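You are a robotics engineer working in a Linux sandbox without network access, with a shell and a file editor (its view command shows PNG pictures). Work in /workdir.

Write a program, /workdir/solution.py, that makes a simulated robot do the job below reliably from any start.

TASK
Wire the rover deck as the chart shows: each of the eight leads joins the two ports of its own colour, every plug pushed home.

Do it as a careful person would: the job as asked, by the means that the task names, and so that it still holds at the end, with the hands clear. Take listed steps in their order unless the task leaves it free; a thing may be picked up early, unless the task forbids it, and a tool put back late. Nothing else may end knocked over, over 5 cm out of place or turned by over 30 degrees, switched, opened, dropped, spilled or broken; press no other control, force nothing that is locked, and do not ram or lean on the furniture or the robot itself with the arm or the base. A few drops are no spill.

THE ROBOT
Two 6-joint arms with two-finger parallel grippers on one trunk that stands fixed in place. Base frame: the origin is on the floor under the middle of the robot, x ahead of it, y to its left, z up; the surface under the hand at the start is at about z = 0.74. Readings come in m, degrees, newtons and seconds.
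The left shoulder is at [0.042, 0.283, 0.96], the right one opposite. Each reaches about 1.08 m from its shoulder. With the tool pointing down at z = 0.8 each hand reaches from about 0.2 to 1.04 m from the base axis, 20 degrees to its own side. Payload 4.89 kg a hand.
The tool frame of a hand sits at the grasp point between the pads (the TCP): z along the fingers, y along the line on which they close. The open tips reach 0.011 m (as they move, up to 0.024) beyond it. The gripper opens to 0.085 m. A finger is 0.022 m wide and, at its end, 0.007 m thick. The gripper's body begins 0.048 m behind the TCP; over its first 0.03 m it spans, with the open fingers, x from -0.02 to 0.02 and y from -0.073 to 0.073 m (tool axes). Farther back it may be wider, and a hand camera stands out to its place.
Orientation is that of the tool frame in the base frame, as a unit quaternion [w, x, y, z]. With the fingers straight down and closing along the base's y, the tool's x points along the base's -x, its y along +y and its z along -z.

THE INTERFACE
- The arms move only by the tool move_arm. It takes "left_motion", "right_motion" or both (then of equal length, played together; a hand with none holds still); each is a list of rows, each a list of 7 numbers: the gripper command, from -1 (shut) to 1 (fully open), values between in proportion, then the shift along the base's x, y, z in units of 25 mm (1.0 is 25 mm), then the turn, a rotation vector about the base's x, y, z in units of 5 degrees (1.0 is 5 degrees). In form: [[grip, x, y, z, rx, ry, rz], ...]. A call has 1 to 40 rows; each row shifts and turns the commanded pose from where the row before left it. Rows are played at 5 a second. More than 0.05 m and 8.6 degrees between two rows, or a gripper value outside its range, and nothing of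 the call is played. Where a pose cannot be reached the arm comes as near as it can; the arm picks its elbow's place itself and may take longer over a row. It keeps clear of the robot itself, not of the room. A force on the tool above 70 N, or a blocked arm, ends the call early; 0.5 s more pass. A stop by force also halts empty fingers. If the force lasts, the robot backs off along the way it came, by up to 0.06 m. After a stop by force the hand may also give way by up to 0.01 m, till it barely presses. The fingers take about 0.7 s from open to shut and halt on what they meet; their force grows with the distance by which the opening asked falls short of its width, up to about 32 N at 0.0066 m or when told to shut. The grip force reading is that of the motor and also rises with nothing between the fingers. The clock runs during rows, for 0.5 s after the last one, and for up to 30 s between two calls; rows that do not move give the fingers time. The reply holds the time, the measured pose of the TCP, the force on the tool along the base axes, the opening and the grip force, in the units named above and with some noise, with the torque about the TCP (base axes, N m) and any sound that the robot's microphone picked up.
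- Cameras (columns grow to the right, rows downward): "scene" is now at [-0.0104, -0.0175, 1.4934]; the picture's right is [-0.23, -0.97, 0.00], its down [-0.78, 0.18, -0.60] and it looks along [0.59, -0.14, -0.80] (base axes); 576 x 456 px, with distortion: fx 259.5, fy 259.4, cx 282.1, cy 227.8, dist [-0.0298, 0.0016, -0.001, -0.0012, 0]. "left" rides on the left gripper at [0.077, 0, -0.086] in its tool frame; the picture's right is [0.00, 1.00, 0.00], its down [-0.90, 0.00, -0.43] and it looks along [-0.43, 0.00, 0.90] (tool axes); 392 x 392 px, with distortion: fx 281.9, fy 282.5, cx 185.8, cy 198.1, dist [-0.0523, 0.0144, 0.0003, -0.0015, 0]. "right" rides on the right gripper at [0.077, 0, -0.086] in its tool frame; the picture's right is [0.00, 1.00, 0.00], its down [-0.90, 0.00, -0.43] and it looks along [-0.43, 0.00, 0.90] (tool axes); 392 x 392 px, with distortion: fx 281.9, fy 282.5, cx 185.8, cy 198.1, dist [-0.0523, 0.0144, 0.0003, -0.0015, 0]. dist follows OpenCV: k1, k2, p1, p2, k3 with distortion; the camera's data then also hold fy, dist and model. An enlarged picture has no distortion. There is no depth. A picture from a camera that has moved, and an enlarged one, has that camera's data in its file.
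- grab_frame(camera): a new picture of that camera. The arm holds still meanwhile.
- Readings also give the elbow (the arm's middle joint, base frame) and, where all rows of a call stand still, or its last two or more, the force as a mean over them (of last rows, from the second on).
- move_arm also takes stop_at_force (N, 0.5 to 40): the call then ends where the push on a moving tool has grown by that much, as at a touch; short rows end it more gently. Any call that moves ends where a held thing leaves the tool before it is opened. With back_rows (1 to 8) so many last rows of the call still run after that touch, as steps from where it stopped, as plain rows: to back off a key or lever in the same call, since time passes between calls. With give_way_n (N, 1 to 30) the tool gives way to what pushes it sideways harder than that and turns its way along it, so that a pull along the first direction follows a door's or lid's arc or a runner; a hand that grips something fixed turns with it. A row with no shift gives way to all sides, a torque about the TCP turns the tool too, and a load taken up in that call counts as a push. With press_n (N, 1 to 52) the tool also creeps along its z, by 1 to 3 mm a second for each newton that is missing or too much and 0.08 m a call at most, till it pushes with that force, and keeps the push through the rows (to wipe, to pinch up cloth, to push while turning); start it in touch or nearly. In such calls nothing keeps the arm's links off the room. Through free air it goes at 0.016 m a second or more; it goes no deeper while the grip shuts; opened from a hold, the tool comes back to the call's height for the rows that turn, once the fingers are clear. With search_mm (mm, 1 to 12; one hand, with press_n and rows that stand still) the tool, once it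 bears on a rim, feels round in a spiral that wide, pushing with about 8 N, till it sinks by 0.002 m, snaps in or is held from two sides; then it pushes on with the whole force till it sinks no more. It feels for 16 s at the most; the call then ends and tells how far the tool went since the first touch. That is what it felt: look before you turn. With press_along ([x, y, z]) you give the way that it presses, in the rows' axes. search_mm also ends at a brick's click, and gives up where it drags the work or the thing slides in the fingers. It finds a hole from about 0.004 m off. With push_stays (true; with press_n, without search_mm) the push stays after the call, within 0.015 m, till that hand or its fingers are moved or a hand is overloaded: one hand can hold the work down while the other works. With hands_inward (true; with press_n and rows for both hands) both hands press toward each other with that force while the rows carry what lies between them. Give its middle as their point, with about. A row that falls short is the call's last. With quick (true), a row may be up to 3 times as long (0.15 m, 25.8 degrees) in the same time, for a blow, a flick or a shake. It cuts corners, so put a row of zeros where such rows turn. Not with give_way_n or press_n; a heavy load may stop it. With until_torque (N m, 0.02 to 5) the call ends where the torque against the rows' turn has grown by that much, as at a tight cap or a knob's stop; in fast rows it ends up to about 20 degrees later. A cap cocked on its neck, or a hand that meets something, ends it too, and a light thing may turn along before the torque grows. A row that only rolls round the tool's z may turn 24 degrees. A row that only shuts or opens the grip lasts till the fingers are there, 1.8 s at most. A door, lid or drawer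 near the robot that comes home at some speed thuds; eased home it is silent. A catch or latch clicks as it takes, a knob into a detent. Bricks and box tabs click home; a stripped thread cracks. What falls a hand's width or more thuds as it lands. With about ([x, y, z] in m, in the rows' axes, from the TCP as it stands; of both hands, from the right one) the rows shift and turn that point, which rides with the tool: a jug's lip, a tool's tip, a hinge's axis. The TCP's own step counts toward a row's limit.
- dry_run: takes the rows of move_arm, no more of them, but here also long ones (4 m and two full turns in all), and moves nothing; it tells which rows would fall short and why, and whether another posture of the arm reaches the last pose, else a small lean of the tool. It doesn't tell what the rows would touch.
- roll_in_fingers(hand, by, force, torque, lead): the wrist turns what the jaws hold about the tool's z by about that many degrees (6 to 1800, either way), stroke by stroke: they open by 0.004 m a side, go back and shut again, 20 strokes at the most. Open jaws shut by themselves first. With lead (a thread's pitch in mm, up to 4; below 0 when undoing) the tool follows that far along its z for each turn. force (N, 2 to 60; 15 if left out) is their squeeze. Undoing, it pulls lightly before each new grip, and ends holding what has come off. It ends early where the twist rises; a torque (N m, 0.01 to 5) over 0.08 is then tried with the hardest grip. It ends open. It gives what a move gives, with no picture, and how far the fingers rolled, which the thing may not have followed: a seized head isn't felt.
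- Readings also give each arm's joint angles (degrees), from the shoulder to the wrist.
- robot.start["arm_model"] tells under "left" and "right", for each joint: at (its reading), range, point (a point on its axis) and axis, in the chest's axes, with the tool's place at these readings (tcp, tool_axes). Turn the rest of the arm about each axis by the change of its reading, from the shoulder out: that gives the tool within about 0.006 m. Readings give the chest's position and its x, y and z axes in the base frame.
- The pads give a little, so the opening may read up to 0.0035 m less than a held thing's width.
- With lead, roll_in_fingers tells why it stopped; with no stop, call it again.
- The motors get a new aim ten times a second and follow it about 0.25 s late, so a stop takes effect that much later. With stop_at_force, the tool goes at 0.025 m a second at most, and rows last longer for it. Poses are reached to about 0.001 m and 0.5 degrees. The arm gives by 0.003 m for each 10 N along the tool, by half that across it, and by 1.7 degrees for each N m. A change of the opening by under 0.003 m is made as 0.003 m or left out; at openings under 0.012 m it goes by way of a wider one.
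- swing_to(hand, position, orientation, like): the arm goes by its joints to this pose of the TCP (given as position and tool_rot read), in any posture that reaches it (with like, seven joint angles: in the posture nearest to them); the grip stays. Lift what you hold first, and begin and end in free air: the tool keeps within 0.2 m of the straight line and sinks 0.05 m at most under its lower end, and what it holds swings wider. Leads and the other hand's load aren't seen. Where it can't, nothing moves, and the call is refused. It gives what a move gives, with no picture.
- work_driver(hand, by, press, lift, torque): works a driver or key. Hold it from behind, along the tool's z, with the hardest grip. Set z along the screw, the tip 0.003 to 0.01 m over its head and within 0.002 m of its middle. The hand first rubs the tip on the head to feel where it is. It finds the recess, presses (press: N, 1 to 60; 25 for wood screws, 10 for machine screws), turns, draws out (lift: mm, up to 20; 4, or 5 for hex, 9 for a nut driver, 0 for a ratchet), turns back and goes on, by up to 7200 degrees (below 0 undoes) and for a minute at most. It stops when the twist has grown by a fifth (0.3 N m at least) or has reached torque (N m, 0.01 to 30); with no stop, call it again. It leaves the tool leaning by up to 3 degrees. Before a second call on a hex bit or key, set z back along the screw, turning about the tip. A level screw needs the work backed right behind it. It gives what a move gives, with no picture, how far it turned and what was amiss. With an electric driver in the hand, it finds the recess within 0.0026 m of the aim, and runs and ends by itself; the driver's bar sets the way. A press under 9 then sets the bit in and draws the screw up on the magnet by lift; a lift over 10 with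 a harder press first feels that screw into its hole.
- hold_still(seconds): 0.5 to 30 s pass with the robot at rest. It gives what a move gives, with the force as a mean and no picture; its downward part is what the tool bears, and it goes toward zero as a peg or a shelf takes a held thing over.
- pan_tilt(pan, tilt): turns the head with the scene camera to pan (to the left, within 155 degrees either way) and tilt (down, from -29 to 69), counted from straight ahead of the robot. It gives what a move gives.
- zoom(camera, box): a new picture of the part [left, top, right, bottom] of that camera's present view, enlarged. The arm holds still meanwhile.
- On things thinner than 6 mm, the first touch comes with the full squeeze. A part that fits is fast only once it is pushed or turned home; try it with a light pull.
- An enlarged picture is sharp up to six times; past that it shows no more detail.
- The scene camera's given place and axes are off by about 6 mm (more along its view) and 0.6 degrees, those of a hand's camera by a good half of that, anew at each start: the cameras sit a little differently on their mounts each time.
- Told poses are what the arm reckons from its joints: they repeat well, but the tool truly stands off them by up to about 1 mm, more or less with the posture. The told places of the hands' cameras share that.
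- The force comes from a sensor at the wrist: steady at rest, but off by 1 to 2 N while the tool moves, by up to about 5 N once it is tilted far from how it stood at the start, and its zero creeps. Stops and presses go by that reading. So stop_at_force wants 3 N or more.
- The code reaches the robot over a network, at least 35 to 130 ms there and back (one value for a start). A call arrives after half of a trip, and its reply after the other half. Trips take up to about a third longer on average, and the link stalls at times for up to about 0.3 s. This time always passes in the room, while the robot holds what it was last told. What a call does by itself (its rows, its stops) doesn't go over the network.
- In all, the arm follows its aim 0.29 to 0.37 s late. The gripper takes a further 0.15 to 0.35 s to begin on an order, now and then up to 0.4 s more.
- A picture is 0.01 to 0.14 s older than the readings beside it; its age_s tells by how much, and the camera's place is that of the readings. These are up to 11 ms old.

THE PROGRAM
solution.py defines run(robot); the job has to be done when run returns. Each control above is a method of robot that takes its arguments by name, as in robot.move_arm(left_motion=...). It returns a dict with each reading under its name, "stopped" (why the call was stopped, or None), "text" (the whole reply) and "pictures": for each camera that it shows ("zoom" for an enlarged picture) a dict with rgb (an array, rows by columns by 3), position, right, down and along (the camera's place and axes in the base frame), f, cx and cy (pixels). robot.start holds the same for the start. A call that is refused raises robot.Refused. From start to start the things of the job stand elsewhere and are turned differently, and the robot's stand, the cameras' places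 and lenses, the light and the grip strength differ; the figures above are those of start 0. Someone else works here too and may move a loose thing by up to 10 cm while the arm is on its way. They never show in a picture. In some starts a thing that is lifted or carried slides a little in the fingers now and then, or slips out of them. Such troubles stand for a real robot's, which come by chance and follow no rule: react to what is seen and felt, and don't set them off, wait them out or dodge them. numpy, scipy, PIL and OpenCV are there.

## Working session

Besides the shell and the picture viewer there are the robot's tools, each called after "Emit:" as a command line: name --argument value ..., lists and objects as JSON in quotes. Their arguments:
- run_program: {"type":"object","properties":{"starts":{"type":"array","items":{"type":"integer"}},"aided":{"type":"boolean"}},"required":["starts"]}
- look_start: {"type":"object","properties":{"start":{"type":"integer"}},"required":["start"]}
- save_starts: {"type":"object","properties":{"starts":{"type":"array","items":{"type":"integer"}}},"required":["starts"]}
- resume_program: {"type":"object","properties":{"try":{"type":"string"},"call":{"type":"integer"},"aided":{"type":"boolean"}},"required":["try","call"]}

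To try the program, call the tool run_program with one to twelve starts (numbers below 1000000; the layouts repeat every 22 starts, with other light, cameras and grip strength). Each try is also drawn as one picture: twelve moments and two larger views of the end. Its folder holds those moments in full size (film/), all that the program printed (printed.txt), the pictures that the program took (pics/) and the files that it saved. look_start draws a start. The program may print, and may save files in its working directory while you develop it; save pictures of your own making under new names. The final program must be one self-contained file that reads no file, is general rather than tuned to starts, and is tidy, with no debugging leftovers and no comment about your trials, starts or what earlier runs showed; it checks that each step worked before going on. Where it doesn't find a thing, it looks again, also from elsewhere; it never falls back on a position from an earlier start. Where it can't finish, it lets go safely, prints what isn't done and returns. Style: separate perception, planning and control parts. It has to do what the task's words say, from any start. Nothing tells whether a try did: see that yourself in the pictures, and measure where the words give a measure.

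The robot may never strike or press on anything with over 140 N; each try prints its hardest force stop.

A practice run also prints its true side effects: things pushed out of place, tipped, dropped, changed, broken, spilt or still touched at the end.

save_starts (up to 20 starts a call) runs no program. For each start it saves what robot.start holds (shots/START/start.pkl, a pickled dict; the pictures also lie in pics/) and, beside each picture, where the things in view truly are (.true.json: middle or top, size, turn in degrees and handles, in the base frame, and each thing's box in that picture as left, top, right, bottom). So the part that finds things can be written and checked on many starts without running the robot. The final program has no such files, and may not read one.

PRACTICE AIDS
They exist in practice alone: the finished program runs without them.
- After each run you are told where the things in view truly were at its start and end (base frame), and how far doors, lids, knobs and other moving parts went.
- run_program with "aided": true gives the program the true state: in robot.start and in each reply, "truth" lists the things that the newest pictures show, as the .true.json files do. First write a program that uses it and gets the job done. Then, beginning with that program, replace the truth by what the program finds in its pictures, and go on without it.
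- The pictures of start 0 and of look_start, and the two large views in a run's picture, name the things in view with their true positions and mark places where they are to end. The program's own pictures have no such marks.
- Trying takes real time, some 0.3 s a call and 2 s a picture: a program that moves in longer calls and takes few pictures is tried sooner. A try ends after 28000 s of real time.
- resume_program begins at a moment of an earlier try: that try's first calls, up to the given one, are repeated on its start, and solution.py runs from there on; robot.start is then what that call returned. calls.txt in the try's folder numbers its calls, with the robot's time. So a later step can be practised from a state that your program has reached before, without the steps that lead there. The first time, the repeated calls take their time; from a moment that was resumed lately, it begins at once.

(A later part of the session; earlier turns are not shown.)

```bash
cd /workdir && cat src/p1_model.py src/p5_job.py
```

```text
"""Wires the rover deck: each of the eight leads joins the two ports of its own colour.

The leads lie flat and the ports face up, so a plug is taken with the hand leaning over its
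cable and is then stood on end. A plug that leaves no room for that is first pinched from above
and moved to a freer place.

Parts: model (what the things are like), perception, planning, control, and the job itself.
Lengths are in metres and angles in degrees.
"""
from dataclasses import dataclass
from functools import lru_cache
from itertools import product

import cv2
import numpy as np
from scipy import ndimage
from scipy.optimize import least_squares
from scipy.spatial.transform import Rotation

# ======================================================================================
# Model
# ======================================================================================

MM = 0.001
X, Y, Z = np.eye(3)
TABLE_Z = 0.74
DOWN = np.diag([-1.0, 1.0, -1.0])   # fingers straight down, camera toward the robot


def turn(axis, degrees):
    return Rotation.from_rotvec(np.radians(degrees) * np.asarray(axis, float)).as_matrix()


def unit(vector):
    return vector / np.maximum(np.linalg.norm(vector, axis=-1, keepdims=True), 1e-12)


def wrap(degrees):
    return (degrees + 180.0) % 360.0 - 180.0


def heading(vector):
    return np.degrees(np.arctan2(vector[1], vector[0]))


def toward(degrees):
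    """The level direction with that heading."""
    return turn(Z, degrees) @ X


def angle_between(a, b):
    return np.degrees(np.arccos(np.clip(unit(a) @ unit(b), -1.0, 1.0)))


def ramp(value, low, high):
    return np.clip((value - low) / (high - low), 0.0, 1.0)


def grid(*axes):
    """All combinations of the given coordinates, one to a row."""
    return np.stack(np.meshgrid(*axes, indexing="ij"), -1).reshape(-1, len(axes))


def ring(radius, count, z=0.0):
    angles = np.linspace(0, 2 * np.pi, count, endpoint=False)
    return np.c_[radius * np.cos(angles), radius * np.sin(angles), np.full(count, z)]


@dataclass(frozen=True, eq=False)
class Pose:
    """A frame: its origin p and its axes, the columns of R."""
    p: np.ndarray
    R: np.ndarray

    def __call__(self, points):
        return np.asarray(points) @ self.R.T + self.p

    def __matmul__(self, other):
        return Pose(self(other.p), self.R @ other.R)

    @property
    def inv(self):
        return Pose(-self.R.T @ self.p, self.R.T)

    @property
    def axis(self):
        return self.R[:, 2]

    def shifted(self, shift):
        return Pose(self.p + shift, self.R)

    def turned(self, rotation, about):
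        return Pose(about + rotation @ (self.p - about), rotation @ self.R)

    def nudged(self, step):
        """Moved by a shift and a rotation vector (radians), both in its own axes."""
        return self @ Pose(np.asarray(step[:3]), Rotation.from_rotvec(step[3:6]).as_matrix())


@dataclass(frozen=True)
class PlugKind:
    """A plug's frame sits in the middle of its body: z toward the pin, y across its width."""
    width: float
    thickness: float
    pin_length: float
    pin_width: float
    sleeve_radii: tuple

    @property
    def flat(self):
        return self.width > self.thickness

    @property
    def tip(self):
        return (BODY_HALF + self.pin_length) * Z

    def span(self, way):
        """The body's extent along a direction across it, given in the plug's frame."""
        across = np.array([self.thickness, self.width]) - 2 * ROUNDING
        return float(np.abs(way[:2]) @ across) + 2 * ROUNDING


BODY_HALF = 13 * MM
ROUNDING = 1.5 * MM                 # of the body's edges
SLEEVE_END = -24 * MM               # where the cable leaves the plug
CABLE_LENGTH = 0.205
CABLE_RADIUS = 2 * MM
BARREL = PlugKind(12 * MM, 12 * MM, 9 * MM, 5.5 * MM, (4.0 * MM, 2.6 * MM))
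JACK = PlugKind(12 * MM, 12 * MM, 14 * MM, 3.5 * MM, (4.0 * MM, 2.8 * MM))
FLAT = PlugKind(17 * MM, 9 * MM, 9 * MM, 12 * MM, (3.3 * MM, 2.2 * MM))
KINDS = {"red": BARREL, "orange": BARREL, "yellow": BARREL, "green": BARREL, "blue": BARREL,
         "white": JACK, "purple": FLAT, "pink": FLAT}

# The deck's frame lies on the table midway between the motors' ports, x toward the battery;
# its figures are in millimetres. Leads and ports are listed in the order of work, which leaves
# room for the leaning hand and keeps the loose ends away from the chart.
PORTS = {"yellow": ((108, 60, 54), (108, -14, 56)),
         "purple": ((108, -94, 56), (188, -60, 52)),
         "white": ((108, -54, 56), (34, -26, 54)),
         "pink": ((108, -136, 56), (190, -130, 62)),
         "blue": ((0, -92, 62), (-7, -26, 54)),
         "orange": ((108, 100, 54), (34, 26, 54)),
         "red": ((108, 140, 54), (188, 135, 60)),
         "green": ((0, 92, 62), (-7, 26, 54))}
ALL_PORTS = [(colour, index) for colour in PORTS for index in (0, 1)]
PORT_RADIUS = 13.5 * MM             # of the coloured disc around the socket
DECK_MIDDLE = np.array([84, 0, 54]) * MM
PLATE = (-61, 229, -175, 175, 32)   # least and greatest x, least and greatest y, top
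MODULES = ((71, 130, 38, 160, 54), (71, 130, -159, 8, 56), (-40, 51, -49, 49, 54),
           (-32, 19, 72, 112, 62), (-19, 7, 112, 170, 61), (-9, -3, 170, 184, 51),
           (-32, 19, -112, -72, 62), (-19, 7, -170, -112, 61), (-9, -3, -184, -170, 51),
           (160, 206, 40, 160, 60), (159, 209, -78, 14, 52), (162, 208, -33, 13, 72),
           (160, 208, -155, -105, 62))
CLUTTER = ((-45, 140, -700, -402, 75), (-80, 250, 435, 700, 40))
CHART_FOOT = 258
CHARTS = ((CHART_FOOT, 460, -290, 345, 290), (245, 460, -700, -420, 290), (258, 460, 500, 700, 290))
CHART_SLOPE = 2.75
WALL = (455, 549, -700, 700, 2000)
FREE_TABLE = (-110, 360, -400, 400)


def port_place(colour, index):
    return np.array(PORTS[colour][index]) * MM


# ======================================================================================
# The job
# ======================================================================================

ROUNDS = 2
TRIES_PER_ROUND = 7                 # for one lead
HANG_HEIGHT = 0.27                  # of a held plug whose lead hangs clear of the table
CARRY_HEIGHT = 0.125                # of a held plug whose lead is plugged in at its other end
DOUBTFUL, SURE = 0.42, 0.6           # qualities of a plug's fit
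EASY_GRASP, HARD_GRASP = 6, 12      # costs
SEARCH_PUSH, PLAIN_PUSH = 26, 30    # newtons
NO_LITTER = np.zeros((0, 3))


class Job:
    def __init__(self, robot):
        self.robot = robot
        self.scene = Camera(robot, "scene")
        self.arms = {side: Arm(robot, side) for side in OUTWARD}
        self.arm = None
        self.rough_deck = self.overview = None
        self.seated = {}                # for each filled port, the grasp that filled it
        self.held = None                # the pose of the plug in the working hand
        self.litter = NO_LITTER
        self.trails = {colour: [] for colour in PORTS}
        self.margin = 2

    @property
    def deck(self):
        return self.arm.deck

    def terrain(self):
        return Terrain(self.arm.side, self.deck, self.seated, self.litter, self.margin)

    def port(self, colour, index):
        return self.deck(port_place(colour, index))

    def open_ports(self, colour):
        return [index for index in (0, 1) if (colour, index) not in self.seated]

    def anchor(self, colour):
        """The port that holds one end of a lead, or None."""
        held = [index for index in (0, 1) if (colour, index) in self.seated]
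        return self.port(colour, held[0]) if held else None

    def target(self, colour):
        """Where the lead's next plug goes."""
        anchor, port = self.anchor(colour), self.port(colour, self.open_ports(colour)[0])
        if anchor is not None:
            return Target(port, heading(anchor - port), False)
        trail = plan_trail(self.terrain(), port, self.trails[colour])
        return Target(port, trail, True)

    # ---- finding things ----

    def park(self, arm):
        """Takes an arm out to its side, clear of the table and of the head's view."""
        ahead, aside = (Pose(np.array([x, y * OUTWARD[arm.side], z]), DOWN)
                        for x, y, z in ((0.44, 0.42, 1.08), (0.28, 0.74, 1.12)))
        if np.linalg.norm(arm.pose.p - aside.p) > 0.01:
            arm.opening = FULL_OPENING
            arm.travel(ahead, aside)

    def find_deck(self):
        for arm in self.arms.values():
            self.park(arm)
        table = grid(np.arange(0.35, 0.8, 0.02), np.arange(-0.45, 0.4, 0.02), [TABLE_Z])
        for gaze in (None, (0, 52), (-25, 48), (25, 48)):
            if gaze:
                self.robot.pan_tilt(pan=gaze[0], tilt=gaze[1])
                self.scene = Camera(self.robot, "scene")
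            self.scene.gains = grey_gains(self.scene.whole, table)
            self.rough_deck, share = search_deck(self.scene.view())
            trace("deck", self.rough_deck.p / MM, share)
            if share > 0.35:
                middle = self.scene.whole.told.inv(self.rough_deck(DECK_MIDDLE))
                self.overview = self.scene.close_view(middle, 0.2)
                keep("scene", self.overview)
                return
        raise Trouble("the deck is not in view")

    def calibrate(self, arm):
        """Learns where the deck is for this arm and how the arm's camera sits."""
        outward = OUTWARD[arm.side]
        target = self.rough_deck(DECK_MIDDLE + 0.03 * outward * Y)
        pictures = []
        for yaw, slant in ((60 * outward, -5), (0, -25), (-65 * outward, -15)):
            arm.travel(viewpoint(arm.mount, target, 0.32, yaw, slant), settle=1)
            pictures.append(arm.camera.view().picture)
        arm.camera.gains = grey_gains(View(pictures[1]), table_around(self.rough_deck))
        views = [arm.camera.corrected(picture) for picture in pictures]
        keep("cal", views[1])
        fit = fit_deck(views, self.rough_deck, 4 * MM, 30 * MM)
        if fit is None:
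            raise Trouble("the deck's ports do not show from the hand")
        arm.deck, arm.camera.mount_error = fit

    def use(self, side):
        """Makes that arm the working one, with the other out of its way."""
        arm = self.arms[side]
        if arm is self.arm and arm.deck:
            return
        if self.arm:
            self.park(self.arm)
        self.arm = arm
        if arm.deck is None:
            self.calibrate(arm)
        fit = fit_deck([self.overview], arm.deck, 6 * MM, 0.01 * MM)
        if fit:
            self.scene.mount_error = fit[1]

    def views_of(self, target, distance, radius, slants):
        """Close views of a target, one for each pair of slants, from poses within reach."""
        arm, terrain, views = self.arm, self.terrain(), []
        for slant, side_slant in slants:
            pose = plan_view(terrain, arm.mount, target, distance, slant, side_slant)
            if pose is not None:
                arm.travel(pose, settle=1)
                views.append(arm.look_at(target, radius))
        return views

    def litter_in(self, views, colour, centre, radius):
        others = [other for other in PORTS if other != colour and self.open_ports(other)]
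        return find_litter(views, self.deck, others, centre, radius)

    def inspect(self, colour, near):
        """Looks closely at a place; returns the pose of the lead's plug there and its quality."""
        kind, outward = KINDS[colour], OUTWARD[self.arm.side]
        known = lookalikes(self.deck, colour, self.seated)
        self.arm.opening = FULL_OPENING
        views = self.views_of(near, 0.33, 0.05,
                              ((0, 10 * outward), (-24, -4 * outward), (0, -16 * outward)))
        plug, quality = locate_plug(
            kind, near, [PlugEvidence(view, colour, near, known) for view in views])
        trace("located", colour, plug and plug_str(plug, self.deck), quality)
        for view in views: keep("close%d" % views.index(view), view, plug=plug, colour=colour, near=near, seated=set(self.seated), deck=self.deck)
        if quality < DOUBTFUL or not self.terrain().has_room_for(plug):
            return None, 0.0
        far = self.litter[np.abs(self.litter - self.deck.inv(plug.p))[:, :2].max(1) > 0.035]
        self.litter = np.r_[far, self.litter_in(views, colour, plug.p, 0.035)]
        if lies_flat(kind, plug):
            plug = Pose(np.r_[plug.p[:2], self.deck.p[2] + kind.thickness / 2],
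                        lying(heading(plug.axis)))
        return plug, quality

    def loose_plugs(self, colour):
        """Yields the lead's loose plugs, each with its cable, looking at ever more places."""
        kind, anchor, outward = KINDS[colour], self.anchor(colour), OUTWARD[self.arm.side]
        known = lookalikes(self.deck, colour, self.seated)
        if anchor is None:
            areas = [(self.deck([x, y * outward, 0]), 0.25)
                     for x, y in ((0.1, 0.28), (0.08, 0.05), (0.2, 0.42), (0.1, -0.25))]
        else:
            areas = [(self.terrain().landing(anchor, trail) + 0.015 * Z, 0.13)
                     for trail in self.trails[colour][-1:]] + [(anchor, 0.25)]
        seen, doubtful = [], []
        self.arm.opening = FULL_OPENING
        for centre, radius in areas:
            views = self.views_of(centre, 0.36, radius, ((-3, -9 * outward), (-3, 9 * outward)))
            for view in views: keep("wide%d" % views.index(view), view, colour=colour, near=centre, seated=set(self.seated), deck=self.deck)
            self.litter = self.litter_in(views, colour, centre, radius)
            evidences = [PlugEvidence(view, colour, centre, known) for view in views]
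            guesses = [guess for guess in spot_plugs(kind, centre, evidences, 12)
                       if anchor is None or np.linalg.norm(guess.p - anchor) < CABLE_LENGTH + 0.03]
            terrain = self.terrain()
            guesses.sort(key=lambda guess: not terrain.has_room_for(guess))
            best = sorted(guesses[:2], key=lambda guess: guess.axis[0] * (anchor is None))
            for guess in best + guesses[2:4]:
                if any(np.linalg.norm(guess.p - plug.p) < 15 * MM for plug in seen):
                    continue
                plug, quality = self.inspect(colour, guess.p)
                if quality > SURE:
                    seen.append(plug)
                    yield plug, follow_cable(plug, evidences)
                    if len(seen) == len(self.open_ports(colour)):
                        return
                elif plug is not None:
                    doubtful.append((quality, plug, follow_cable(plug, evidences)))
            if seen:
                return
        if doubtful:
            yield max(doubtful, key=lambda entry: entry[0])[1:]

    def measure_held(self, colour):
        """Shows the held plug to the head's camera and learns how it sits in the fingers."""
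        arm, kind, anchor, held = self.arm, KINDS[colour], self.anchor(colour), self.held
        if anchor is None:
            outward = OUTWARD[arm.side]
            spots = [self.deck([x, 0.2 * outward, HANG_HEIGHT]) for x in (0.05, 0.12)]
            cable_heading = 90 * outward
        else:
            away = heading(arm.pose(held.p) - anchor)
            spots = [np.r_[(anchor + 0.1 * toward(away + more))[:2], TABLE_Z + CARRY_HEIGHT + 0.01]
                     for more in (0, -25, 25)]
            cable_heading = away + 180
        eye = self.scene.whole.told.nudged(self.scene.mount_error)
        poses = plan_showing(self.terrain(), held, arm.width, spots, cable_heading, eye.p)
        best = -np.inf
        for pose in poses[:7:3]:
            arm.go(pose, speed=0.12, easing=4 if anchor is None else 1, settle=2)
            own = arm.look_at(arm.pose(held.p), 0.036)
            tool = arm.tool_in(own)
            side = self.scene.close_view(eye.inv(tool(held.p)), 0.04)
            near_side = np.array([1, np.sign(tool.inv(eye.p)[1]), 1])
            finger = [tool(grid(*[(low - 2, high + 2) for low, high in box]) * near_side * MM)
                      for box in finger_boxes(arm.width)]
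            found, support = fit_held(kind, held, tool, PlugEvidence(own, colour, tool(held.p)),
                                      PlugEvidence(side, colour, tool(held.p), finger))
            trace("measured", held_str(held), "->", held_str(found), np.array(support))
            keep("mown", own, plug=tool @ found, colour=colour, tool=tool, held=held, width=arm.width)
            keep("mside", side, plug=tool @ found, colour=colour, tool=tool, held=held, width=arm.width)
            if sum(support) > best and colour_of(tool @ found, own) == colour:
                best, self.held = sum(support), found
            if best > 18:
                break
        if best < 4:
            raise Trouble("the plug does not show in the fingers")

    def look_over(self, least=0.25):
        """Looks at the whole deck and takes note of ports that have lost their plugs."""
        self.park(self.arm)
        view = self.scene.close_view(self.scene.whole.told.inv(self.deck(DECK_MIDDLE)), 0.19)
        keep("end", view, deck=self.deck, seated={k: ((g.tool @ g.held).p, (g.tool @ g.held).R) for k, g in self.seated.items()})
        trace("cover", " ".join("%d%s" % (100 * plug_presence(view, p[0], self.port(*p)), "+" * (p in self.seated)) for p in ALL_PORTS))
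        for colour, index in list(self.seated):
            if plug_presence(view, colour, self.port(colour, index)) < least:
                trace("EMPTY", colour, index)
                del self.seated[colour, index]

    # ---- handling a plug ----

    def take(self, kind, grasp, widths):
        """Shuts the fingers on a lead and checks that what they hold is that wide."""
        arm = self.arm
        arm.opening = grasp.opening
        arm.travel(grasp.backed_off(0.06), grasp.backed_off(0.03))
        arm.move(grasp.tool, speed=0.025, stop_at_force=6, settle=1)
        if np.linalg.norm(arm.pose.p - grasp.tool.p) > 4 * MM:
            self.margin += 1
            arm.move(grasp.backed_off(0.06), speed=0.1)
            raise Trouble("the fingers met something above the plug")
        arm.grip(0)
        if not widths[0] < arm.width < widths[1]:
            arm.grip(grasp.opening)
            arm.move(grasp.backed_off(0.06), speed=0.1)
            raise Trouble("the fingers did not shut on what they were to take")
        self.held = squared(kind, grasp.held, arm.width)

    def raised(self, colour, tool):
        """The tool pose moved up or down to the height at which the held plug is carried."""
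        height = HANG_HEIGHT if self.anchor(colour) is None else CARRY_HEIGHT
        return tool.shifted((TABLE_Z + height - tool(self.held.p)[2]) * Z)

    def lift(self, colour, grasp):
        """Lifts the gripped plug clear of the table and the deck."""
        arm, anchor = self.arm, self.anchor(colour)
        plug = grasp.tool @ grasp.held
        if anchor is None:
            x = self.deck.inv(plug.p - 0.12 * plug.axis)[0]
            spot = self.deck([np.clip(x, 0.06, 0.13), 0.25 * OUTWARD[arm.side], 0])
        else:
            spot = anchor + 0.1 * toward(heading(plug.p - anchor))
        on_table = plug.p[2] < TABLE_Z + PLATE[-1] * MM
        first = grasp.tool.shifted(0.06 * grasp.up) if on_table else self.raised(colour, grasp.tool)
        arm.go(first, self.raised(colour, grasp.tool.shifted(spot - plug.p)), speed=0.12)

    def bring_over(self, colour, seat, target):
        """Carries the held plug to just above its port."""
        arm, held = self.arm, self.held
        if target.trailing:
            poses = plan_approach(self.terrain(), held, arm.width, seat, target.cable_heading)
            if poses is None:
                raise Trouble("there is no way to the port")
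            trace("approach", [(self.deck.inv(pose(held.p)) / MM).round().tolist() for pose in poses])
            arm.go(self.raised(colour, poses[0]), poses[0], speed=0.1, easing=4)
            arm.go(*poses[1:], speed=0.05)
        else:
            arm.go(*plan_round(arm.side, self.deck, self.anchor(colour), arm.pose,
                               self.raised(colour, seat)), speed=0.12)
        hover = seat.shifted((KINDS[colour].pin_length + 5 * MM) * Z)
        arm.go(hover.shifted(0.01 * Z), hover, speed=0.05, turn_speed=25, settle=1)

    def push_home(self, colour, seat):
        """Pushes the held plug into its port; returns whether it snapped in.

        The pin feels for the socket first. If it sticks in the mouth, the hand is set straight
        again for a plain push.
        """
        arm, kind, held = self.arm, KINDS[colour], self.held
        arm.heard("snap")
        arm.press(held(kind.tip), SEARCH_PUSH, 2, search_mm=5)
        gap = (arm.pose(held.p) - seat(held.p))[2]
        trace("gap", SEARCH_PUSH, (arm.pose(self.held.p) - seat(self.held.p)) / MM, round(angle_between(arm.pose.axis, seat.axis)), arm.sounds)
        if arm.heard("snap"):
            return True
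        keep("stuck", arm.look_at(seat(self.held.p), 0.036), plug=arm.pose @ self.held, colour=colour)
        if gap < kind.pin_length - 2 * MM:
            arm.move(seat.shifted((gap + 1 * MM) * Z), speed=0.02)
            unloaded = arm.force[2]
            arm.press(held(kind.tip), PLAIN_PUSH, 7)
            trace("gap", PLAIN_PUSH, (arm.pose(self.held.p) - seat(self.held.p)) / MM, round(angle_between(arm.pose.axis, seat.axis)), arm.sounds)
            arm.move(arm.pose.shifted(max(arm.force[2] - unloaded, 0) * ARM_GIVE * Z), speed=0.02)
            if arm.heard("snap") and not arm.heard("pop"):
                return True
        arm.move(arm.pose.shifted(0.02 * Z), speed=0.025)
        arm.go(self.raised(colour, arm.pose), speed=0.1)
        return False

    def let_go(self):
        arm = self.arm
        arm.grip(min(arm.width + RELEASE, FULL_OPENING))
        arm.move(*plan_withdrawal(arm.side, arm.pose), speed=0.1)

    def put_down(self, colour):
        """Lays the held plug on a free part of the table."""
        arm, anchor, terrain = self.arm, self.anchor(colour), self.terrain()
        trace("put_down")
        if anchor is None:
            lanes = [self.deck([[0.2, y, 0.24], [-0.03, y, 0]])
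                     for y in np.arange(0.24, 0.35, 0.02) * OUTWARD[arm.side]]
        else:
            direction = plan_trail(terrain, anchor, ())
            self.trails[colour].append(direction)
            foot = np.r_[anchor[:2], TABLE_Z]
            lanes = [(foot + 0.1 * toward(way) + CARRY_HEIGHT * Z,
                      terrain.landing(anchor, way) - short * toward(way))
                     for way in direction + np.array([0, -20, 20]) for short in (0, 0.015)]
        poses = plan_laying(terrain, KINDS[colour], self.held, arm.width + RELEASE, lanes)
        if poses is None:
            raise Trouble("there is no room to lay the plug down")
        if anchor is None:
            way = [self.raised(colour, poses[0]), poses[0]]
        else:
            way = plan_round(arm.side, self.deck, anchor, self.raised(colour, arm.pose), poses[0])
        arm.go(self.raised(colour, arm.pose), *way, poses[1], speed=0.1)
        arm.move(poses[2], speed=0.025, stop_at_force=5)
        self.let_go()

    # ---- a lead ----

    def make_room(self, colour, pinch, shift):
        """Moves a plug to a freer place: by a shift over the table, or else through the air."""
        trace("pinch", held_str(pinch.held), round(pinch.opening / MM), tool_angles(self.arm.side, pinch.tool).round().tolist(), shift if shift is None else shift / MM)
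        self.take(KINDS[colour], pinch, (1 * MM, pinch.opening))
        if shift is None:
            self.lift(colour, pinch)
            self.put_down(colour)
        else:
            self.arm.move(pinch.tool.shifted(4 * MM * Z), pinch.tool.shifted(shift + 4 * MM * Z),
                          speed=0.025, stop_at_force=8)
            self.let_go()

    def choose_grasp(self, colour):
        """The best grasp of a loose plug of the lead, or None; makes room for it if need be."""
        kind, anchored = KINDS[colour], self.anchor(colour) is not None
        for bearable in (HARD_GRASP, 1.5 * HARD_GRASP, 2 * HARD_GRASP, np.inf):
            ends, grasps = [], []
            for end in self.loose_plugs(colour):
                ends.append(end)
                grasps.append(plan_grasp(self.terrain(), kind, end[0], self.target(colour)))
                trace("grasp", grasps[-1][0], grasps[-1][1] and (held_str(grasps[-1][1].held), round(grasps[-1][1].opening / MM), tool_angles(self.arm.side, grasps[-1][1].tool).round().tolist()), "cable", len(end[1]))
                if grasps[-1][0] < EASY_GRASP:
                    break
            cost, grasp = cheapest(grasps)
            if cost <= bearable:
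                return grasp
            clearing_cost, clearing = cheapest(
                plan_clearing(self.terrain(), kind, *end, anchored) for end in ends)
            if cost <= bearable + clearing_cost:
                return grasp
            self.make_room(colour, *clearing)

    def pick_up(self, colour):
        """Takes a loose plug of the lead or, if that cannot be done, pulls its seated plug."""
        arm, kind, port = self.arm, KINDS[colour], None
        grasp = self.choose_grasp(colour)
        if grasp is None and self.anchor(colour) is not None:
            port = (colour, 1 - self.open_ports(colour)[0])
            self.look_over()
            grasp = self.seated.get(port)
            trace("UNPLUG", port)
        if grasp is None:
            raise Trouble("no plug of the lead can be taken")
        self.take(kind, grasp, (kind.thickness - 2 * MM, kind.width + 4 * MM))
        if port is not None:
            arm.move(grasp.tool.shifted(0.03 * Z), speed=0.025)
            if not arm.heard("pop"):
                self.let_go()
                raise Trouble("the seated plug does not come out")
            del self.seated[port]
        self.lift(colour, grasp)

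    def plug_in(self, colour):
        """Takes a plug of the lead and seats it in the next of the lead's ports."""
        arm, kind = self.arm, KINDS[colour]
        trace("==== PLUG", colour, self.open_ports(colour), arm.reading["t"])
        self.pick_up(colour)
        target, terrain = self.target(colour), self.terrain()
        for _ in range(3):
            self.measure_held(colour)
            cost, seat = plan_insertion(terrain, kind, self.held, target)
            trace("insertion", cost, "cable", round(target.cable_heading), "lean", seat and round(heading(-seat.axis)))
            if seat is None:
                raise Trouble("the plug sits badly in the fingers")
            self.bring_over(colour, seat, target)
            if self.push_home(colour, seat):
                self.seated[colour, self.open_ports(colour)[0]] = Grasp(
                    seat, self.held, arm.width + RELEASE)
                if target.trailing:
                    self.trails[colour].append(target.cable_heading)
                self.let_go()
                return
        raise Trouble("the plug does not go in")

    def recover(self, colour):
        """Gets the hand free, empty and more upright after a step has gone wrong."""
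        arm = self.arm
        if arm.pose(FINGERTIP)[2] < TABLE_Z + CARRY_HEIGHT - 0.02:
            arm.move(arm.pose.shifted(0.02 * Z), speed=0.025, stop_at_force=20)
        try:
            if arm.holding:
                return self.put_down(colour)
        except Trouble as trouble:
            trace("TROUBLE in put_down", trouble)
        if arm.holding:
            sink = arm.pose(FINGERTIP)[2] - TABLE_Z
            arm.move(arm.pose.shifted(-sink * Z), speed=0.025, stop_at_force=4)
        self.let_go()

    def wire(self, colour):
        """Plugs in what is still loose of a lead."""
        self.margin = 2
        for _ in range(TRIES_PER_ROUND):
            if not self.open_ports(colour):
                return
            try:
                self.use("left" if PORTS[colour][0][1] > 0 else "right")
                self.plug_in(colour)
                if not self.open_ports(colour):
                    self.look_over()
            except Trouble as trouble:
                trace("TROUBLE", colour, trouble)
                self.recover(colour)
            if self.arm.heard("pop"):
                self.look_over(0.5)

    def work(self):
        self.find_deck()
        for _ in range(ROUNDS):
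            for colour in PORTS:
                self.wire(colour)
        self.look_over()


def run(robot):
    job = Job(Counted(robot))
    try:
        job.work()
    except Trouble as trouble:
        print("Stopped:", trouble)
    finally:
        print("open:", [port for port in ALL_PORTS if port not in job.seated])
        final_truth(job); dump()
```

```bash
cd /workdir && cat src/p3_planning.py
```

```text
# ======================================================================================
# Planning
# ======================================================================================

OUTWARD = {"left": 1.0, "right": -1.0}
FINGERTIP = 24 * MM * Z             # in the tool's frame, with the fingers nearly shut
PAD_HALF = 11 * MM
FULL_OPENING = 0.085
RELEASE = 8 * MM                    # how far the fingers open to let a plug go
LONGEST_ROW = 0.048
BEST_SLANT = 43                     # between the tool and a held plug
TRAIL = 0.175                       # how far from its port a lead's free plug comes to rest
ARCH_TOP = 180                      # of a finished lead, in millimetres over the table


class Posture:
    """How an arm stands with its tool at a pose, while the other arm is parked."""
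    UPPER_ARM, FOREARM = 0.425, 0.392

    def __init__(self, side, tool):
        shoulder = np.array([0.06, 0.42 * OUTWARD[side], 0.96])
        other_shoulder = np.array([0.19, -0.39 * OUTWARD[side]])
        wrist = tool.p - 0.242 * tool.axis - shoulder
        radius = np.hypot(*wrist[:2])
        self.plane = heading(wrist) + OUTWARD[side] * np.degrees(np.arcsin(min(1.0, 0.134 / radius)))
        ahead, across, _ = turn(Z, self.plane).T
        link = unit(np.cross(across, tool.axis))
        end = wrist + 0.1 * link - (wrist @ across) * across
        stretch = np.linalg.norm(end)
        cosine = (self.FOREARM ** 2 + stretch ** 2 - self.UPPER_ARM ** 2) / (
            2 * self.FOREARM * stretch)
        bend = np.degrees(np.arctan2(end @ ahead, end[2]) + np.arccos(np.clip(cosine, -1, 1))
                          + np.arctan2(-link[2], -link @ ahead))
        self.roll = heading(link @ tool.R)
        self.housings = shoulder + np.array([wrist, wrist + 0.1 * link, end])
        self.cramped = bool(stretch < 0.158 or radius < 0.19 or np.linalg.norm(
            self.housings[:, :2] - other_shoulder, axis=1).min() < 0.17)
        self.stretched = bool(stretch > 0.79)
        self.possible = (abs(self.roll) < 171 and bend < 262 and abs(tool.axis @ across) < 0.9
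                         and not self.cramped and not self.stretched)


def reachable(side, *tools):
    return all(Posture(side, tool).possible for tool in tools)


def within_stretch(side, tool):
    """The tool pose, moved along x as far as it is too near a shoulder or too far out."""
    for _ in range(150):
        posture = Posture(side, tool)
        if posture.cramped == posture.stretched:
            break
        tool = tool.shifted((posture.cramped - posture.stretched) * 2 * MM * X)
    return tool


def tool_angles(side, tool):
    """Yaw, lean and side lean of the tool, the yaw counted the way the wrist can get there."""
    yaw, lean, side_lean = Rotation.from_matrix(tool.R @ DOWN).as_euler("ZYX", degrees=True)
    posture = Posture(side, tool)
    wound = posture.plane + posture.roll
    return np.array([wound + wrap(yaw - wound), lean, side_lean])


def tool_axes(yaw, lean=0.0, side_lean=0.0):
    return Rotation.from_euler("ZYX", [yaw, lean, side_lean], degrees=True).as_matrix() @ DOWN


def tool_at(place, axes, point=FINGERTIP):
    """The tool pose with those axes that has a point of its own frame at that place."""
    return Pose(place - axes @ point, axes)


def plan_path(side, poses, stride, turn_stride, easing):
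    """Tool poses that take the fingertips straight from pose to pose, in steps as asked.

    Each step is spread over easing steps, which keeps a hanging lead from swinging.
    """
    corners = [np.r_[pose(FINGERTIP), tool_angles(side, pose)] for pose in poses]
    states = [corners[0]] * easing
    for start, goal in zip(corners, corners[1:]):
        yaw, lean, side_lean = np.abs(goal - start)[3:]
        count = max(np.linalg.norm((goal - start)[:3]) / stride,
                    np.hypot(yaw + side_lean, lean) / turn_stride, 1)
        states += list(np.linspace(start, goal, int(np.ceil(count)) + 1)[1:])
    states += [corners[-1]] * (easing - 1)
    path = [poses[0]]
    for first in range(1, len(states) - easing + 1):
        state = np.mean(states[first:first + easing], 0)
        tool = within_stretch(side, tool_at(state[:3], tool_axes(*state[3:])))
        detour = int(np.linalg.norm(tool.p - path[-1].p) / LONGEST_ROW)
        path += [Pose(place, tool.R) for place in np.linspace(path[-1].p, tool.p, detour + 2)[1:]]
    return path


def viewpoint(mount, target, distance, yaw=0.0, slant=0.0, side_slant=0.0):
    """The tool pose from which the hand's camera looks at a target, slant off the vertical."""
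    axes = tool_axes(yaw, 25.5 + slant, side_slant)
    return Pose(target - distance * (axes @ mount.axis) - axes @ mount.p, axes)


def shell(x, y, z, step):
    """Points on the faces of a box, each followed by the area that it stands for."""
    axes = [np.linspace(low, high, int(np.ceil((high - low) / step)) + 1) for low, high in (x, y, z)]
    points = grid(*axes)
    points = points[np.any((points == points.min(0)) | (points == points.max(0)), 1)]
    return np.c_[points, np.full(len(points), step ** 2)]


def finger_boxes(opening):
    """The pad and the back of the finger on the tool's +y side, as ranges in millimetres."""
    half = opening / 2 / MM
    return [((-11, 11), (half, half + 7), (-14, 24)),
            ((-8, 8), (half + 7, half + 13), (-20, 17.5))]


@lru_cache(maxsize=None)
def hand_surface(opening):
    """Points on the hand and the wrist (tool's frame) and their areas in square centimetres."""
    half = opening / 2 / MM
    one_side = np.concatenate([shell(*box, 2.5) for box in finger_boxes(opening)] + [
        shell((-21, 21), (0, half + 17), (-66, -13), 6),
        shell((-15, 15), (half, half + 25), (-30, -15), 6),
        shell((-15, 15), (half, half + 35), (-45, -25), 7),
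        shell((-15, 15), (half, half + 47), (-58, -39), 7),
        shell((-21, 21), (0, half + 59), (-90, -50), 8)])
    drums = [np.c_[ring(radius, 24, z), np.full(24, 100)]
             for radius, levels in ((41, range(-148, -77, 10)), (52, range(-300, -150, 12)))
             for z in levels]
    points = np.concatenate([one_side, one_side * [1, -1, 1, 1], *drums,
                             shell((35, 99), (-17, 17), (-115, -82), 8),
                             shell((-58, -35), (-25, 25), (-132, -83), 8)])
    return points[:, :3] * MM, points[:, 3] / 100


class Terrain:
    """Heights over the table: of what an arm must not touch, and of what it had better avoid."""
    CORNER = np.array([-400, -700])
    SIZE = np.array([950, 1401])
    HOUSING = np.concatenate([ring(0.068 * np.sin(angle), 14, -0.068 * np.cos(angle))
                              for angle in np.radians([12, 35, 60, 90])])

    def __init__(self, side, deck, seated, litter, margin):
        self.side, self.deck = side, deck
        self.floor = np.zeros(self.SIZE, np.float32)
        for *area, top in (PLATE, *MODULES, *CLUTTER, WALL):
            self.raise_to(self.floor, area, top)
        for *area, top in CHARTS:
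            slope = CHART_SLOPE * np.arange(area[1] - area[0] + 1)
            self.raise_to(self.floor, area, np.minimum(slope, top)[:, None])
        self.solid = self.floor.copy()
        np.maximum.at(self.solid, self.cells(litter), litter[:, 2] / MM)
        for colour, index in seated:
            x, y, z = PORTS[colour][index]
            for half, height in ((9, 26), (5, 39)):
                self.raise_to(self.solid, (x - half, x + half, y - half, y + half), z + height)
        self.widened = np.maximum(self.solid, ndimage.maximum_filter(self.floor, 2 * margin + 1))
        self.soft = np.full(self.SIZE, 70, np.float32)
        self.part(self.soft, FREE_TABLE)[:] = 0
        self.soft = np.maximum(self.soft, ndimage.maximum_filter(self.solid, 9))
        for colour in PORTS:
            if {(colour, 0), (colour, 1)} <= set(seated):
                ends = [(np.array(place[:2]) - self.CORNER)[::-1].tolist() for place in PORTS[colour]]
                cv2.line(self.soft, *ends, ARCH_TOP, 30)

    def part(self, heights, area):
        low, high = np.array(area[::2]) - self.CORNER, np.array(area[1::2]) - self.CORNER + 1
        return heights[low[0]:high[0], low[1]:high[1]]

    def raise_to(self, heights, area, top):
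        part = self.part(heights, area)
        np.maximum(part, top, out=part, casting="unsafe")

    def cells(self, local):
        cells = np.clip(local[..., :2] / MM - self.CORNER + 0.5, 0, self.SIZE - 1).astype(int)
        return cells[..., 0], cells[..., 1]

    def ground(self, points):
        """The height over the table of what is solid under those points."""
        return self.solid[self.cells(self.deck.inv(points))] * MM

    def has_room_for(self, plug):
        """Whether a plug can be there at all, rather than in the deck or drawn on the chart."""
        local = self.deck.inv(plug.p)
        x, _, z = local / MM
        return z > self.floor[self.cells(local)] + 1.5 or (x > PLATE[1] and z < 14)

    def landing(self, port, direction):
        """Where a lead's free plug comes to rest when it trails from a port along that heading."""
        return np.r_[(port + TRAIL * toward(direction))[:2], TABLE_Z]

    def crowding(self, tool, opening, wary=True):
        """A cost for the arm's nearness to things: infinite where it touches or does not reach."""
        posture = Posture(self.side, tool)
        if not posture.possible:
            return np.inf
        points, areas = hand_surface(round(opening, 3))
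        housings = (self.deck.inv(posture.housings)[:, None] + self.HOUSING).reshape(-1, 3)
        local = np.r_[(self.deck.inv @ tool)(points), housings]
        areas = np.r_[areas, np.full(len(housings), 4.0)]
        cells, heights = self.cells(local), local[:, 2] / MM
        if np.any(heights < (self.widened if wary else self.solid)[cells]):
            return np.inf
        return float(np.sqrt(areas[heights < self.soft[cells]].sum()))

    def clutter_at(self, spot):
        """The mean height, in millimetres, of what stands around a spot."""
        around = np.concatenate([ring(radius * MM, 16) for radius in range(4, 45, 5)])
        return self.ground(spot + around).mean() / MM


def cheapest(options):
    """Of pairs of a cost and a plan, the one that costs least; its plan is None if none works."""
    return min(((cost, plan) for cost, plan in options if np.isfinite(cost)),
               key=lambda option: option[0], default=(np.inf, None))


def grip_span(kind, held):
    return kind.span(held.R[1])


def slant_of(held):
    """The angle from the tool's axis to the held plug's, toward the hand's camera."""
    return np.degrees(np.arctan2(held.axis[0], held.axis[2]))


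def held_pose(slant, depth, roll):
    """A plug between the pads, their corners 3 mm short of its face and depth past its axis."""
    axes = turn(Y, slant)
    along, under = axes[:, 2], -axes[:, 0]
    middle = (((FINGERTIP + PAD_HALF * X) @ along - BODY_HALF + 3 * MM) * along
              + ((FINGERTIP - PAD_HALF * X) @ under - depth) * under)
    return Pose(middle, axes @ turn(Z, roll))


def squared(kind, held, width):
    """A plug's pose once the pads, now that far apart, have turned it to lie flat against them."""
    upright = turn(Y, slant_of(held))
    roll = heading(upright.T @ held.R[:, 0])
    face = min(range(0, 360, 90), key=lambda face: abs(wrap(face - roll)) / 30
               + abs(kind.span(turn(Z, face)[1]) - width) / MM)
    return Pose(held.p, upright @ turn(Z, face))


def plan_trail(terrain, port, tried):
    """The heading from a port along which the lead's free end is best laid down."""
    outward = OUTWARD[terrain.side]

    def cost(direction):
        spot = terrain.landing(port, direction)
        x, y, _ = terrain.deck.inv(spot) / MM
        if not FREE_TABLE[0] + 45 < x < CHART_FOOT - 60 or y * outward < -50:
            return np.inf
        lane = np.linspace(port, spot, 30)[5:]
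        overhead = terrain.soft[terrain.cells(terrain.deck.inv(lane))]
        return (terrain.clutter_at(spot) + 100 * np.mean(overhead > 80)
                + abs(wrap(direction - 90 * outward)) / 10
                + sum(20 * (abs(wrap(direction - old)) < 15) for old in tried))

    return cheapest((cost(direction), direction) for direction in range(0, 360, 5))[1]


@dataclass(frozen=True, eq=False)
class Target:
    """A port, the heading along which the cable is to leave it, and if its far end is loose."""
    port: np.ndarray
    cable_heading: float
    trailing: bool


def plan_insertion(terrain, kind, held, target):
    """The cost and the tool pose that seat a held plug, the hand leaning away from the cable."""
    def option(yaw):
        tool = Pose(target.port + BODY_HALF * Z, terrain.deck.R @ tool_axes(yaw)) @ held.inv
        cost = terrain.crowding(tool, grip_span(kind, held) + RELEASE, wary=False)
        if np.isinf(cost) or not reachable(terrain.side, tool.shifted(0.03 * Z)):
            return np.inf, None
        from_cable = abs(wrap(heading(-tool.axis) - target.cable_heading))
        return (cost + 8 * ramp(from_cable, 90, 30)
                + (4 if target.trailing else 1) * ramp(from_cable, 180, 90)
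                + (Posture(terrain.side, tool).roll / 90) ** 2), tool

    return cheapest(map(option, range(0, 360, 180 if kind.flat else 15)))


def plan_approach(terrain, held, opening, seat, trail):
    """Tool poses that set a hanging lead's free end down beside the deck and draw it inward.

    The cable keeps some of its bend away from the hand, so the plug is tilted against that.
    """
    way, lean, port = toward(trail), toward(heading(-seat.axis)), seat(held.p)
    runs = np.arange(0.09, 0.135, 0.01)
    run = max(runs[terrain.ground(port + runs[:, None] * way) > 0.02], default=runs[0]) + 0.03
    heights = np.arange(0.03, 0.15, 0.01)

    def option(along, across, swivel):
        tilt = along * way + across * (lean - (lean @ way) * way)
        tool = seat.turned(turn(np.cross(Z, unit(tilt)), np.linalg.norm(tilt)) @ turn(Z, swivel),
                           port)
        low = next((height for height in heights if all(
            np.isfinite(terrain.crowding(tool.shifted(out * way + (height - 0.012) * Z), opening))
            for out in np.arange(0, run / 2, 0.012))), heights[-1])
        poses = [tool.shifted(out * way + height * Z) for out, height in (
            (run + 0.05, 0.15), (run, max(low, 0.09)), (run / 2, low + 0.01), (0.008, low))]
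        possible = np.isfinite(sum(terrain.crowding(pose, opening) for pose in poses))
        return (abs(swivel) / 3 - along - across / 2 + low / 0.004 if possible else np.inf), poses

    return cheapest(option(*choice)
                    for choice in product((30, 20, 10, 0), (18, 0), (0, -30, 30)))[1]


@dataclass(frozen=True)
class Grasp:
    tool: Pose
    held: Pose
    opening: float

    @property
    def up(self):
        """The steepest way up that keeps what lies between the pads clear of them."""
        across = self.tool.R[:, 1]
        return unit(Z - (Z @ across) * across)

    def backed_off(self, distance):
        """The tool on its way in: from above, or along its axis where the cable is above."""
        forward = (self.tool @ self.held).axis
        return self.tool.shifted(distance * max(self.up, -self.tool.axis, key=forward.dot))

    def crowding(self, terrain):
        """The terrain's cost for the grasp, infinite where its way in is not free."""
        cost = terrain.crowding(self.tool, self.opening)
        free = np.isfinite(cost) and all(
            np.isfinite(terrain.crowding(self.backed_off(distance), self.opening))
            for distance in (0.012, 0.03, 0.06))
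        return cost if free else np.inf


def plan_grasp(terrain, kind, plug, target):
    """The cost and the grasp by which a plug is best taken to be put into a port."""
    @lru_cache(maxsize=None)
    def seating_cost(slant, face):
        return min(plan_insertion(terrain, kind, held_pose(slant, 6 * MM, face), target)[0], 99)

    def option(face, skew, slant, depth, gap):
        held = held_pose(slant, depth * MM, face + skew)
        grasp = Grasp(plug @ held.inv, held, grip_span(kind, held) + 2 * gap * MM)
        steepness = -grasp.tool.axis[2]
        cost = grasp.crowding(terrain) if steepness > 0.5 else np.inf
        if np.isinf(cost):
            return cost, None
        sitting = face % 180 * kind.flat
        later = (0.7 * seating_cost(slant + 3 + sag // 2, sitting)
                 + 0.3 * min(seating_cost(slant + 3 + sag, sitting), 30)
                 - min(seating_cost(BEST_SLANT, 0), 15))
        return (cost + later + abs(slant + sag / 2 - BEST_SLANT) / 8 + abs(skew) / 4
                + abs(depth - 7) / 4 + 2 * max(3 - depth, 0) + 12 / gap ** 2
                + 2 * (1 - steepness)), grasp

    sag = int(np.clip(angle_between(plug.axis, Z) - 90, 0, 16))   # under the hand, before it shuts
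    skews = (0, -8, 8) if kind.flat else (0, -15, 15, -30, 30)
    depths = (8, kind.thickness / 2 / MM - 1.2, 1.5)
    return cheapest(option(*choice) for choice in product(
        (0, 90, 180, 270), skews, range(30, 61, 5), depths, (6, 4, 2.5)))


def plan_pinch(terrain, kind, plug, cable):
    """The cost and the grasp, from above and on any part, by which a plug can just be moved."""
    def option(part, width, yaw, lean, side_lean, gap):
        axes = tool_axes(heading(part.axis) + yaw, lean, side_lean)
        width = width or kind.span(plug.R.T @ axes[:, 1])
        opening = width + 2 * gap * MM
        tool = tool_at(part.p + 6 * MM * axes[:, 2], axes)
        rise = max(TABLE_Z + 1 * MM - tool(hand_surface(round(opening, 3))[0])[:, 2].min(), 0)
        tool = tool.shifted(rise / tool.axis[2] * tool.axis)
        upper_tip = tool(FINGERTIP)[2] + abs(axes[2, 1]) * width / 2
        if upper_tip > part.p[2] + min(width, kind.thickness) / 2 - 2.5 * MM:
            return np.inf, None
        grasp = Grasp(tool, tool.inv @ plug, opening)
        return (grasp.crowding(terrain) + np.linalg.norm(part.p - plug.p) / (8 * MM)
                + abs(lean) / 20 + abs(side_lean) / 8 + (rise / (3 * MM)) ** 2 + 8 / gap ** 2
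                + (Posture(terrain.side, tool).roll / 120) ** 2), grasp

    places = [(0, None), (-9, None)]
    if abs(plug.axis[2]) < 0.4:
        places += [(9, None), (18, None), (-18, None), (25, kind.pin_width),
                   (-25, 2 * kind.sleeve_radii[0])]
    parts = [(plug.shifted(along * MM * plug.axis), width) for along, width in places]
    parts += [(pose, 2 * CABLE_RADIUS) for pose in cable]
    return cheapest(option(*part, *choice) for part in parts for choice in product(
        (0, 180), (0, -20, 20), (0, -10, 10, -20, 20), (5, 3, 1.8)))


def plan_drag(terrain, kind, pinch):
    """The cost and the level shift that take a pinched plug to where it can be grasped."""
    plug = pinch.tool @ pinch.held
    held = held_pose(BEST_SLANT, 2 * MM, 0)
    tool = Pose(plug.p, lying(heading(plug.axis))) @ held.inv

    def cost(shift):
        x, y, _ = terrain.deck.inv(plug.p + shift) / MM
        way = [pinch.tool.shifted(share * shift + 4 * MM * Z) for share in np.arange(1, 7) / 6]
        if (not FREE_TABLE[0] + 15 < x < CHART_FOOT - 30 or abs(y) > FREE_TABLE[3] - 50
                or any(np.isinf(terrain.crowding(pose, pinch.opening)) for pose in way)):
            return np.inf
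        return (min(terrain.crowding(tool.shifted(shift), kind.width + 0.03), 20) / 2
                + sum(terrain.clutter_at(plug(back * Z) + shift) for back in (0, -0.04, -0.08))
                + 20 * np.linalg.norm(shift) - 8 * (shift @ plug.axis) - abs(y) / 100)

    shifts = [length * toward(direction)
              for length in (0.05, 0.07, 0.1) for direction in range(0, 360, 15)]
    return cheapest((cost(shift), shift) for shift in shifts)


def plan_clearing(terrain, kind, plug, cable, anchored):
    """The cost, and the pinch and the drag (None: it is lifted) that get a plug into the open."""
    cost, pinch = plan_pinch(terrain, kind, plug, [] if anchored else cable)
    if pinch is None or anchored or plug.p[2] > TABLE_Z + 15 * MM:
        return cost + 6 * (not anchored), (pinch, None)
    drag_cost, shift = plan_drag(terrain, kind, pinch)
    by_cable = np.linalg.norm(pinch.held.p - FINGERTIP) > 0.03
    return cost + min(drag_cost, 10), (pinch, shift if drag_cost < 8 or by_cable else None)


def plan_laying(terrain, kind, held, opening, lanes):
    """Tool poses that lay a held plug down, pin first, at the end of the best of some lanes.

    A lane is the pair of places where the plug starts to sink and where it is to lie.
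    """
    def option(start, end, swivel, pitch):
        direction = heading(end - start) + swivel
        lean = np.clip(90 - pitch - abs(slant_of(held)), 0, 50) * np.sign(slant_of(held))
        axes = tool_axes(direction - 180 * (slant_of(held) > 0), lean)
        tool = tool_at(end, axes, held.p)
        points = np.r_[tool(hand_surface(round(opening, 3))[0]),
                       (tool @ held)(np.concatenate(plug_parts(kind)))]
        tool = tool.shifted((np.max(TABLE_Z + terrain.ground(points) - points[:, 2]) + 0.006) * Z)
        poses = tool_at(start, axes, held.p), tool.shifted(0.03 * Z), tool
        return (sum(terrain.crowding(pose, opening, wary=False) for pose in poses)
                + np.mean([terrain.clutter_at(spot) for spot in np.linspace(start, end, 8)])
                + terrain.clutter_at(end) + abs(swivel) / 20 + pitch / 20), poses

    return cheapest(option(*lane, swivel, pitch) for lane in lanes
                    for swivel in (0, -45, 45, -90, 90) for pitch in (10, 45))[1]


def plan_view(terrain, mount, target, distance, slant, side_slant):
    """A free tool pose from which the hand's camera sees a target about as asked, or None."""
    poses = (viewpoint(mount, target, distance + farther, 0, slant + more, side_slant)
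             for more in (0, -10, 10, -20, 20, -30) for farther in (0, 0.05))
    return next((pose for pose in poses if np.isfinite(terrain.crowding(pose, FULL_OPENING))), None)


def plan_showing(terrain, held, opening, spots, cable_heading, eye):
    """Tool poses that show the held plug's side to the camera at eye, the best first."""
    options = []
    for spot, yaw, side_lean in product(spots, range(0, 360, 15), (-35, -22, 22, 35)):
        tool = tool_at(spot, tool_axes(yaw, 0, side_lean), held.p)
        off_side = 90 - abs(angle_between(eye - spot, tool.R[:, 1]) - 90)
        if off_side < 35:
            options.append((terrain.crowding(tool, opening) + off_side / 8
                            + abs(wrap(yaw - cable_heading)) / 20, tool))
    return [tool for cost, tool in sorted(options, key=lambda o: o[0]) if np.isfinite(cost)]


def plan_withdrawal(side, tool):
    """Tool poses that draw the fingers back from what they have let go, and right the hand."""
    yaw, lean, side_lean = tool_angles(side, tool)
    return [tool_at(tool(FINGERTIP - back * Z) + up * Z, tool_axes(yaw, share * lean, side_lean))
            for back, up, share in ((0.05, 0, 0.75), (0.07, 0.05, 0.5))]


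def plan_round(side, deck, anchor, start, goal):
    """Tool poses, nearly upright, that lead the fingertips round the front of a seated plug."""
    ends = [deck.inv(pose(FINGERTIP)) - deck.inv(anchor) for pose in (start, goal)]
    first, last = (np.array([heading(end) % 360, np.hypot(*end[:2]), end[2],
                             tool_angles(side, pose)[0]]) for end, pose in zip(ends, (start, goal)))
    if abs(last[0] - first[0]) > 225:
        last[0] = first[0] + wrap(last[0] - first[0])
    count = int(abs(last[0] - first[0]) / 40) + 1
    poses = []
    for share in np.arange(1, count) / count:
        direction, radius, height, yaw = first + share * (last - first)
        poses.append(tool_at(anchor + radius * deck.R @ toward(direction) + height * Z,
                             tool_axes(yaw, -10)))
    return poses + [goal]
```

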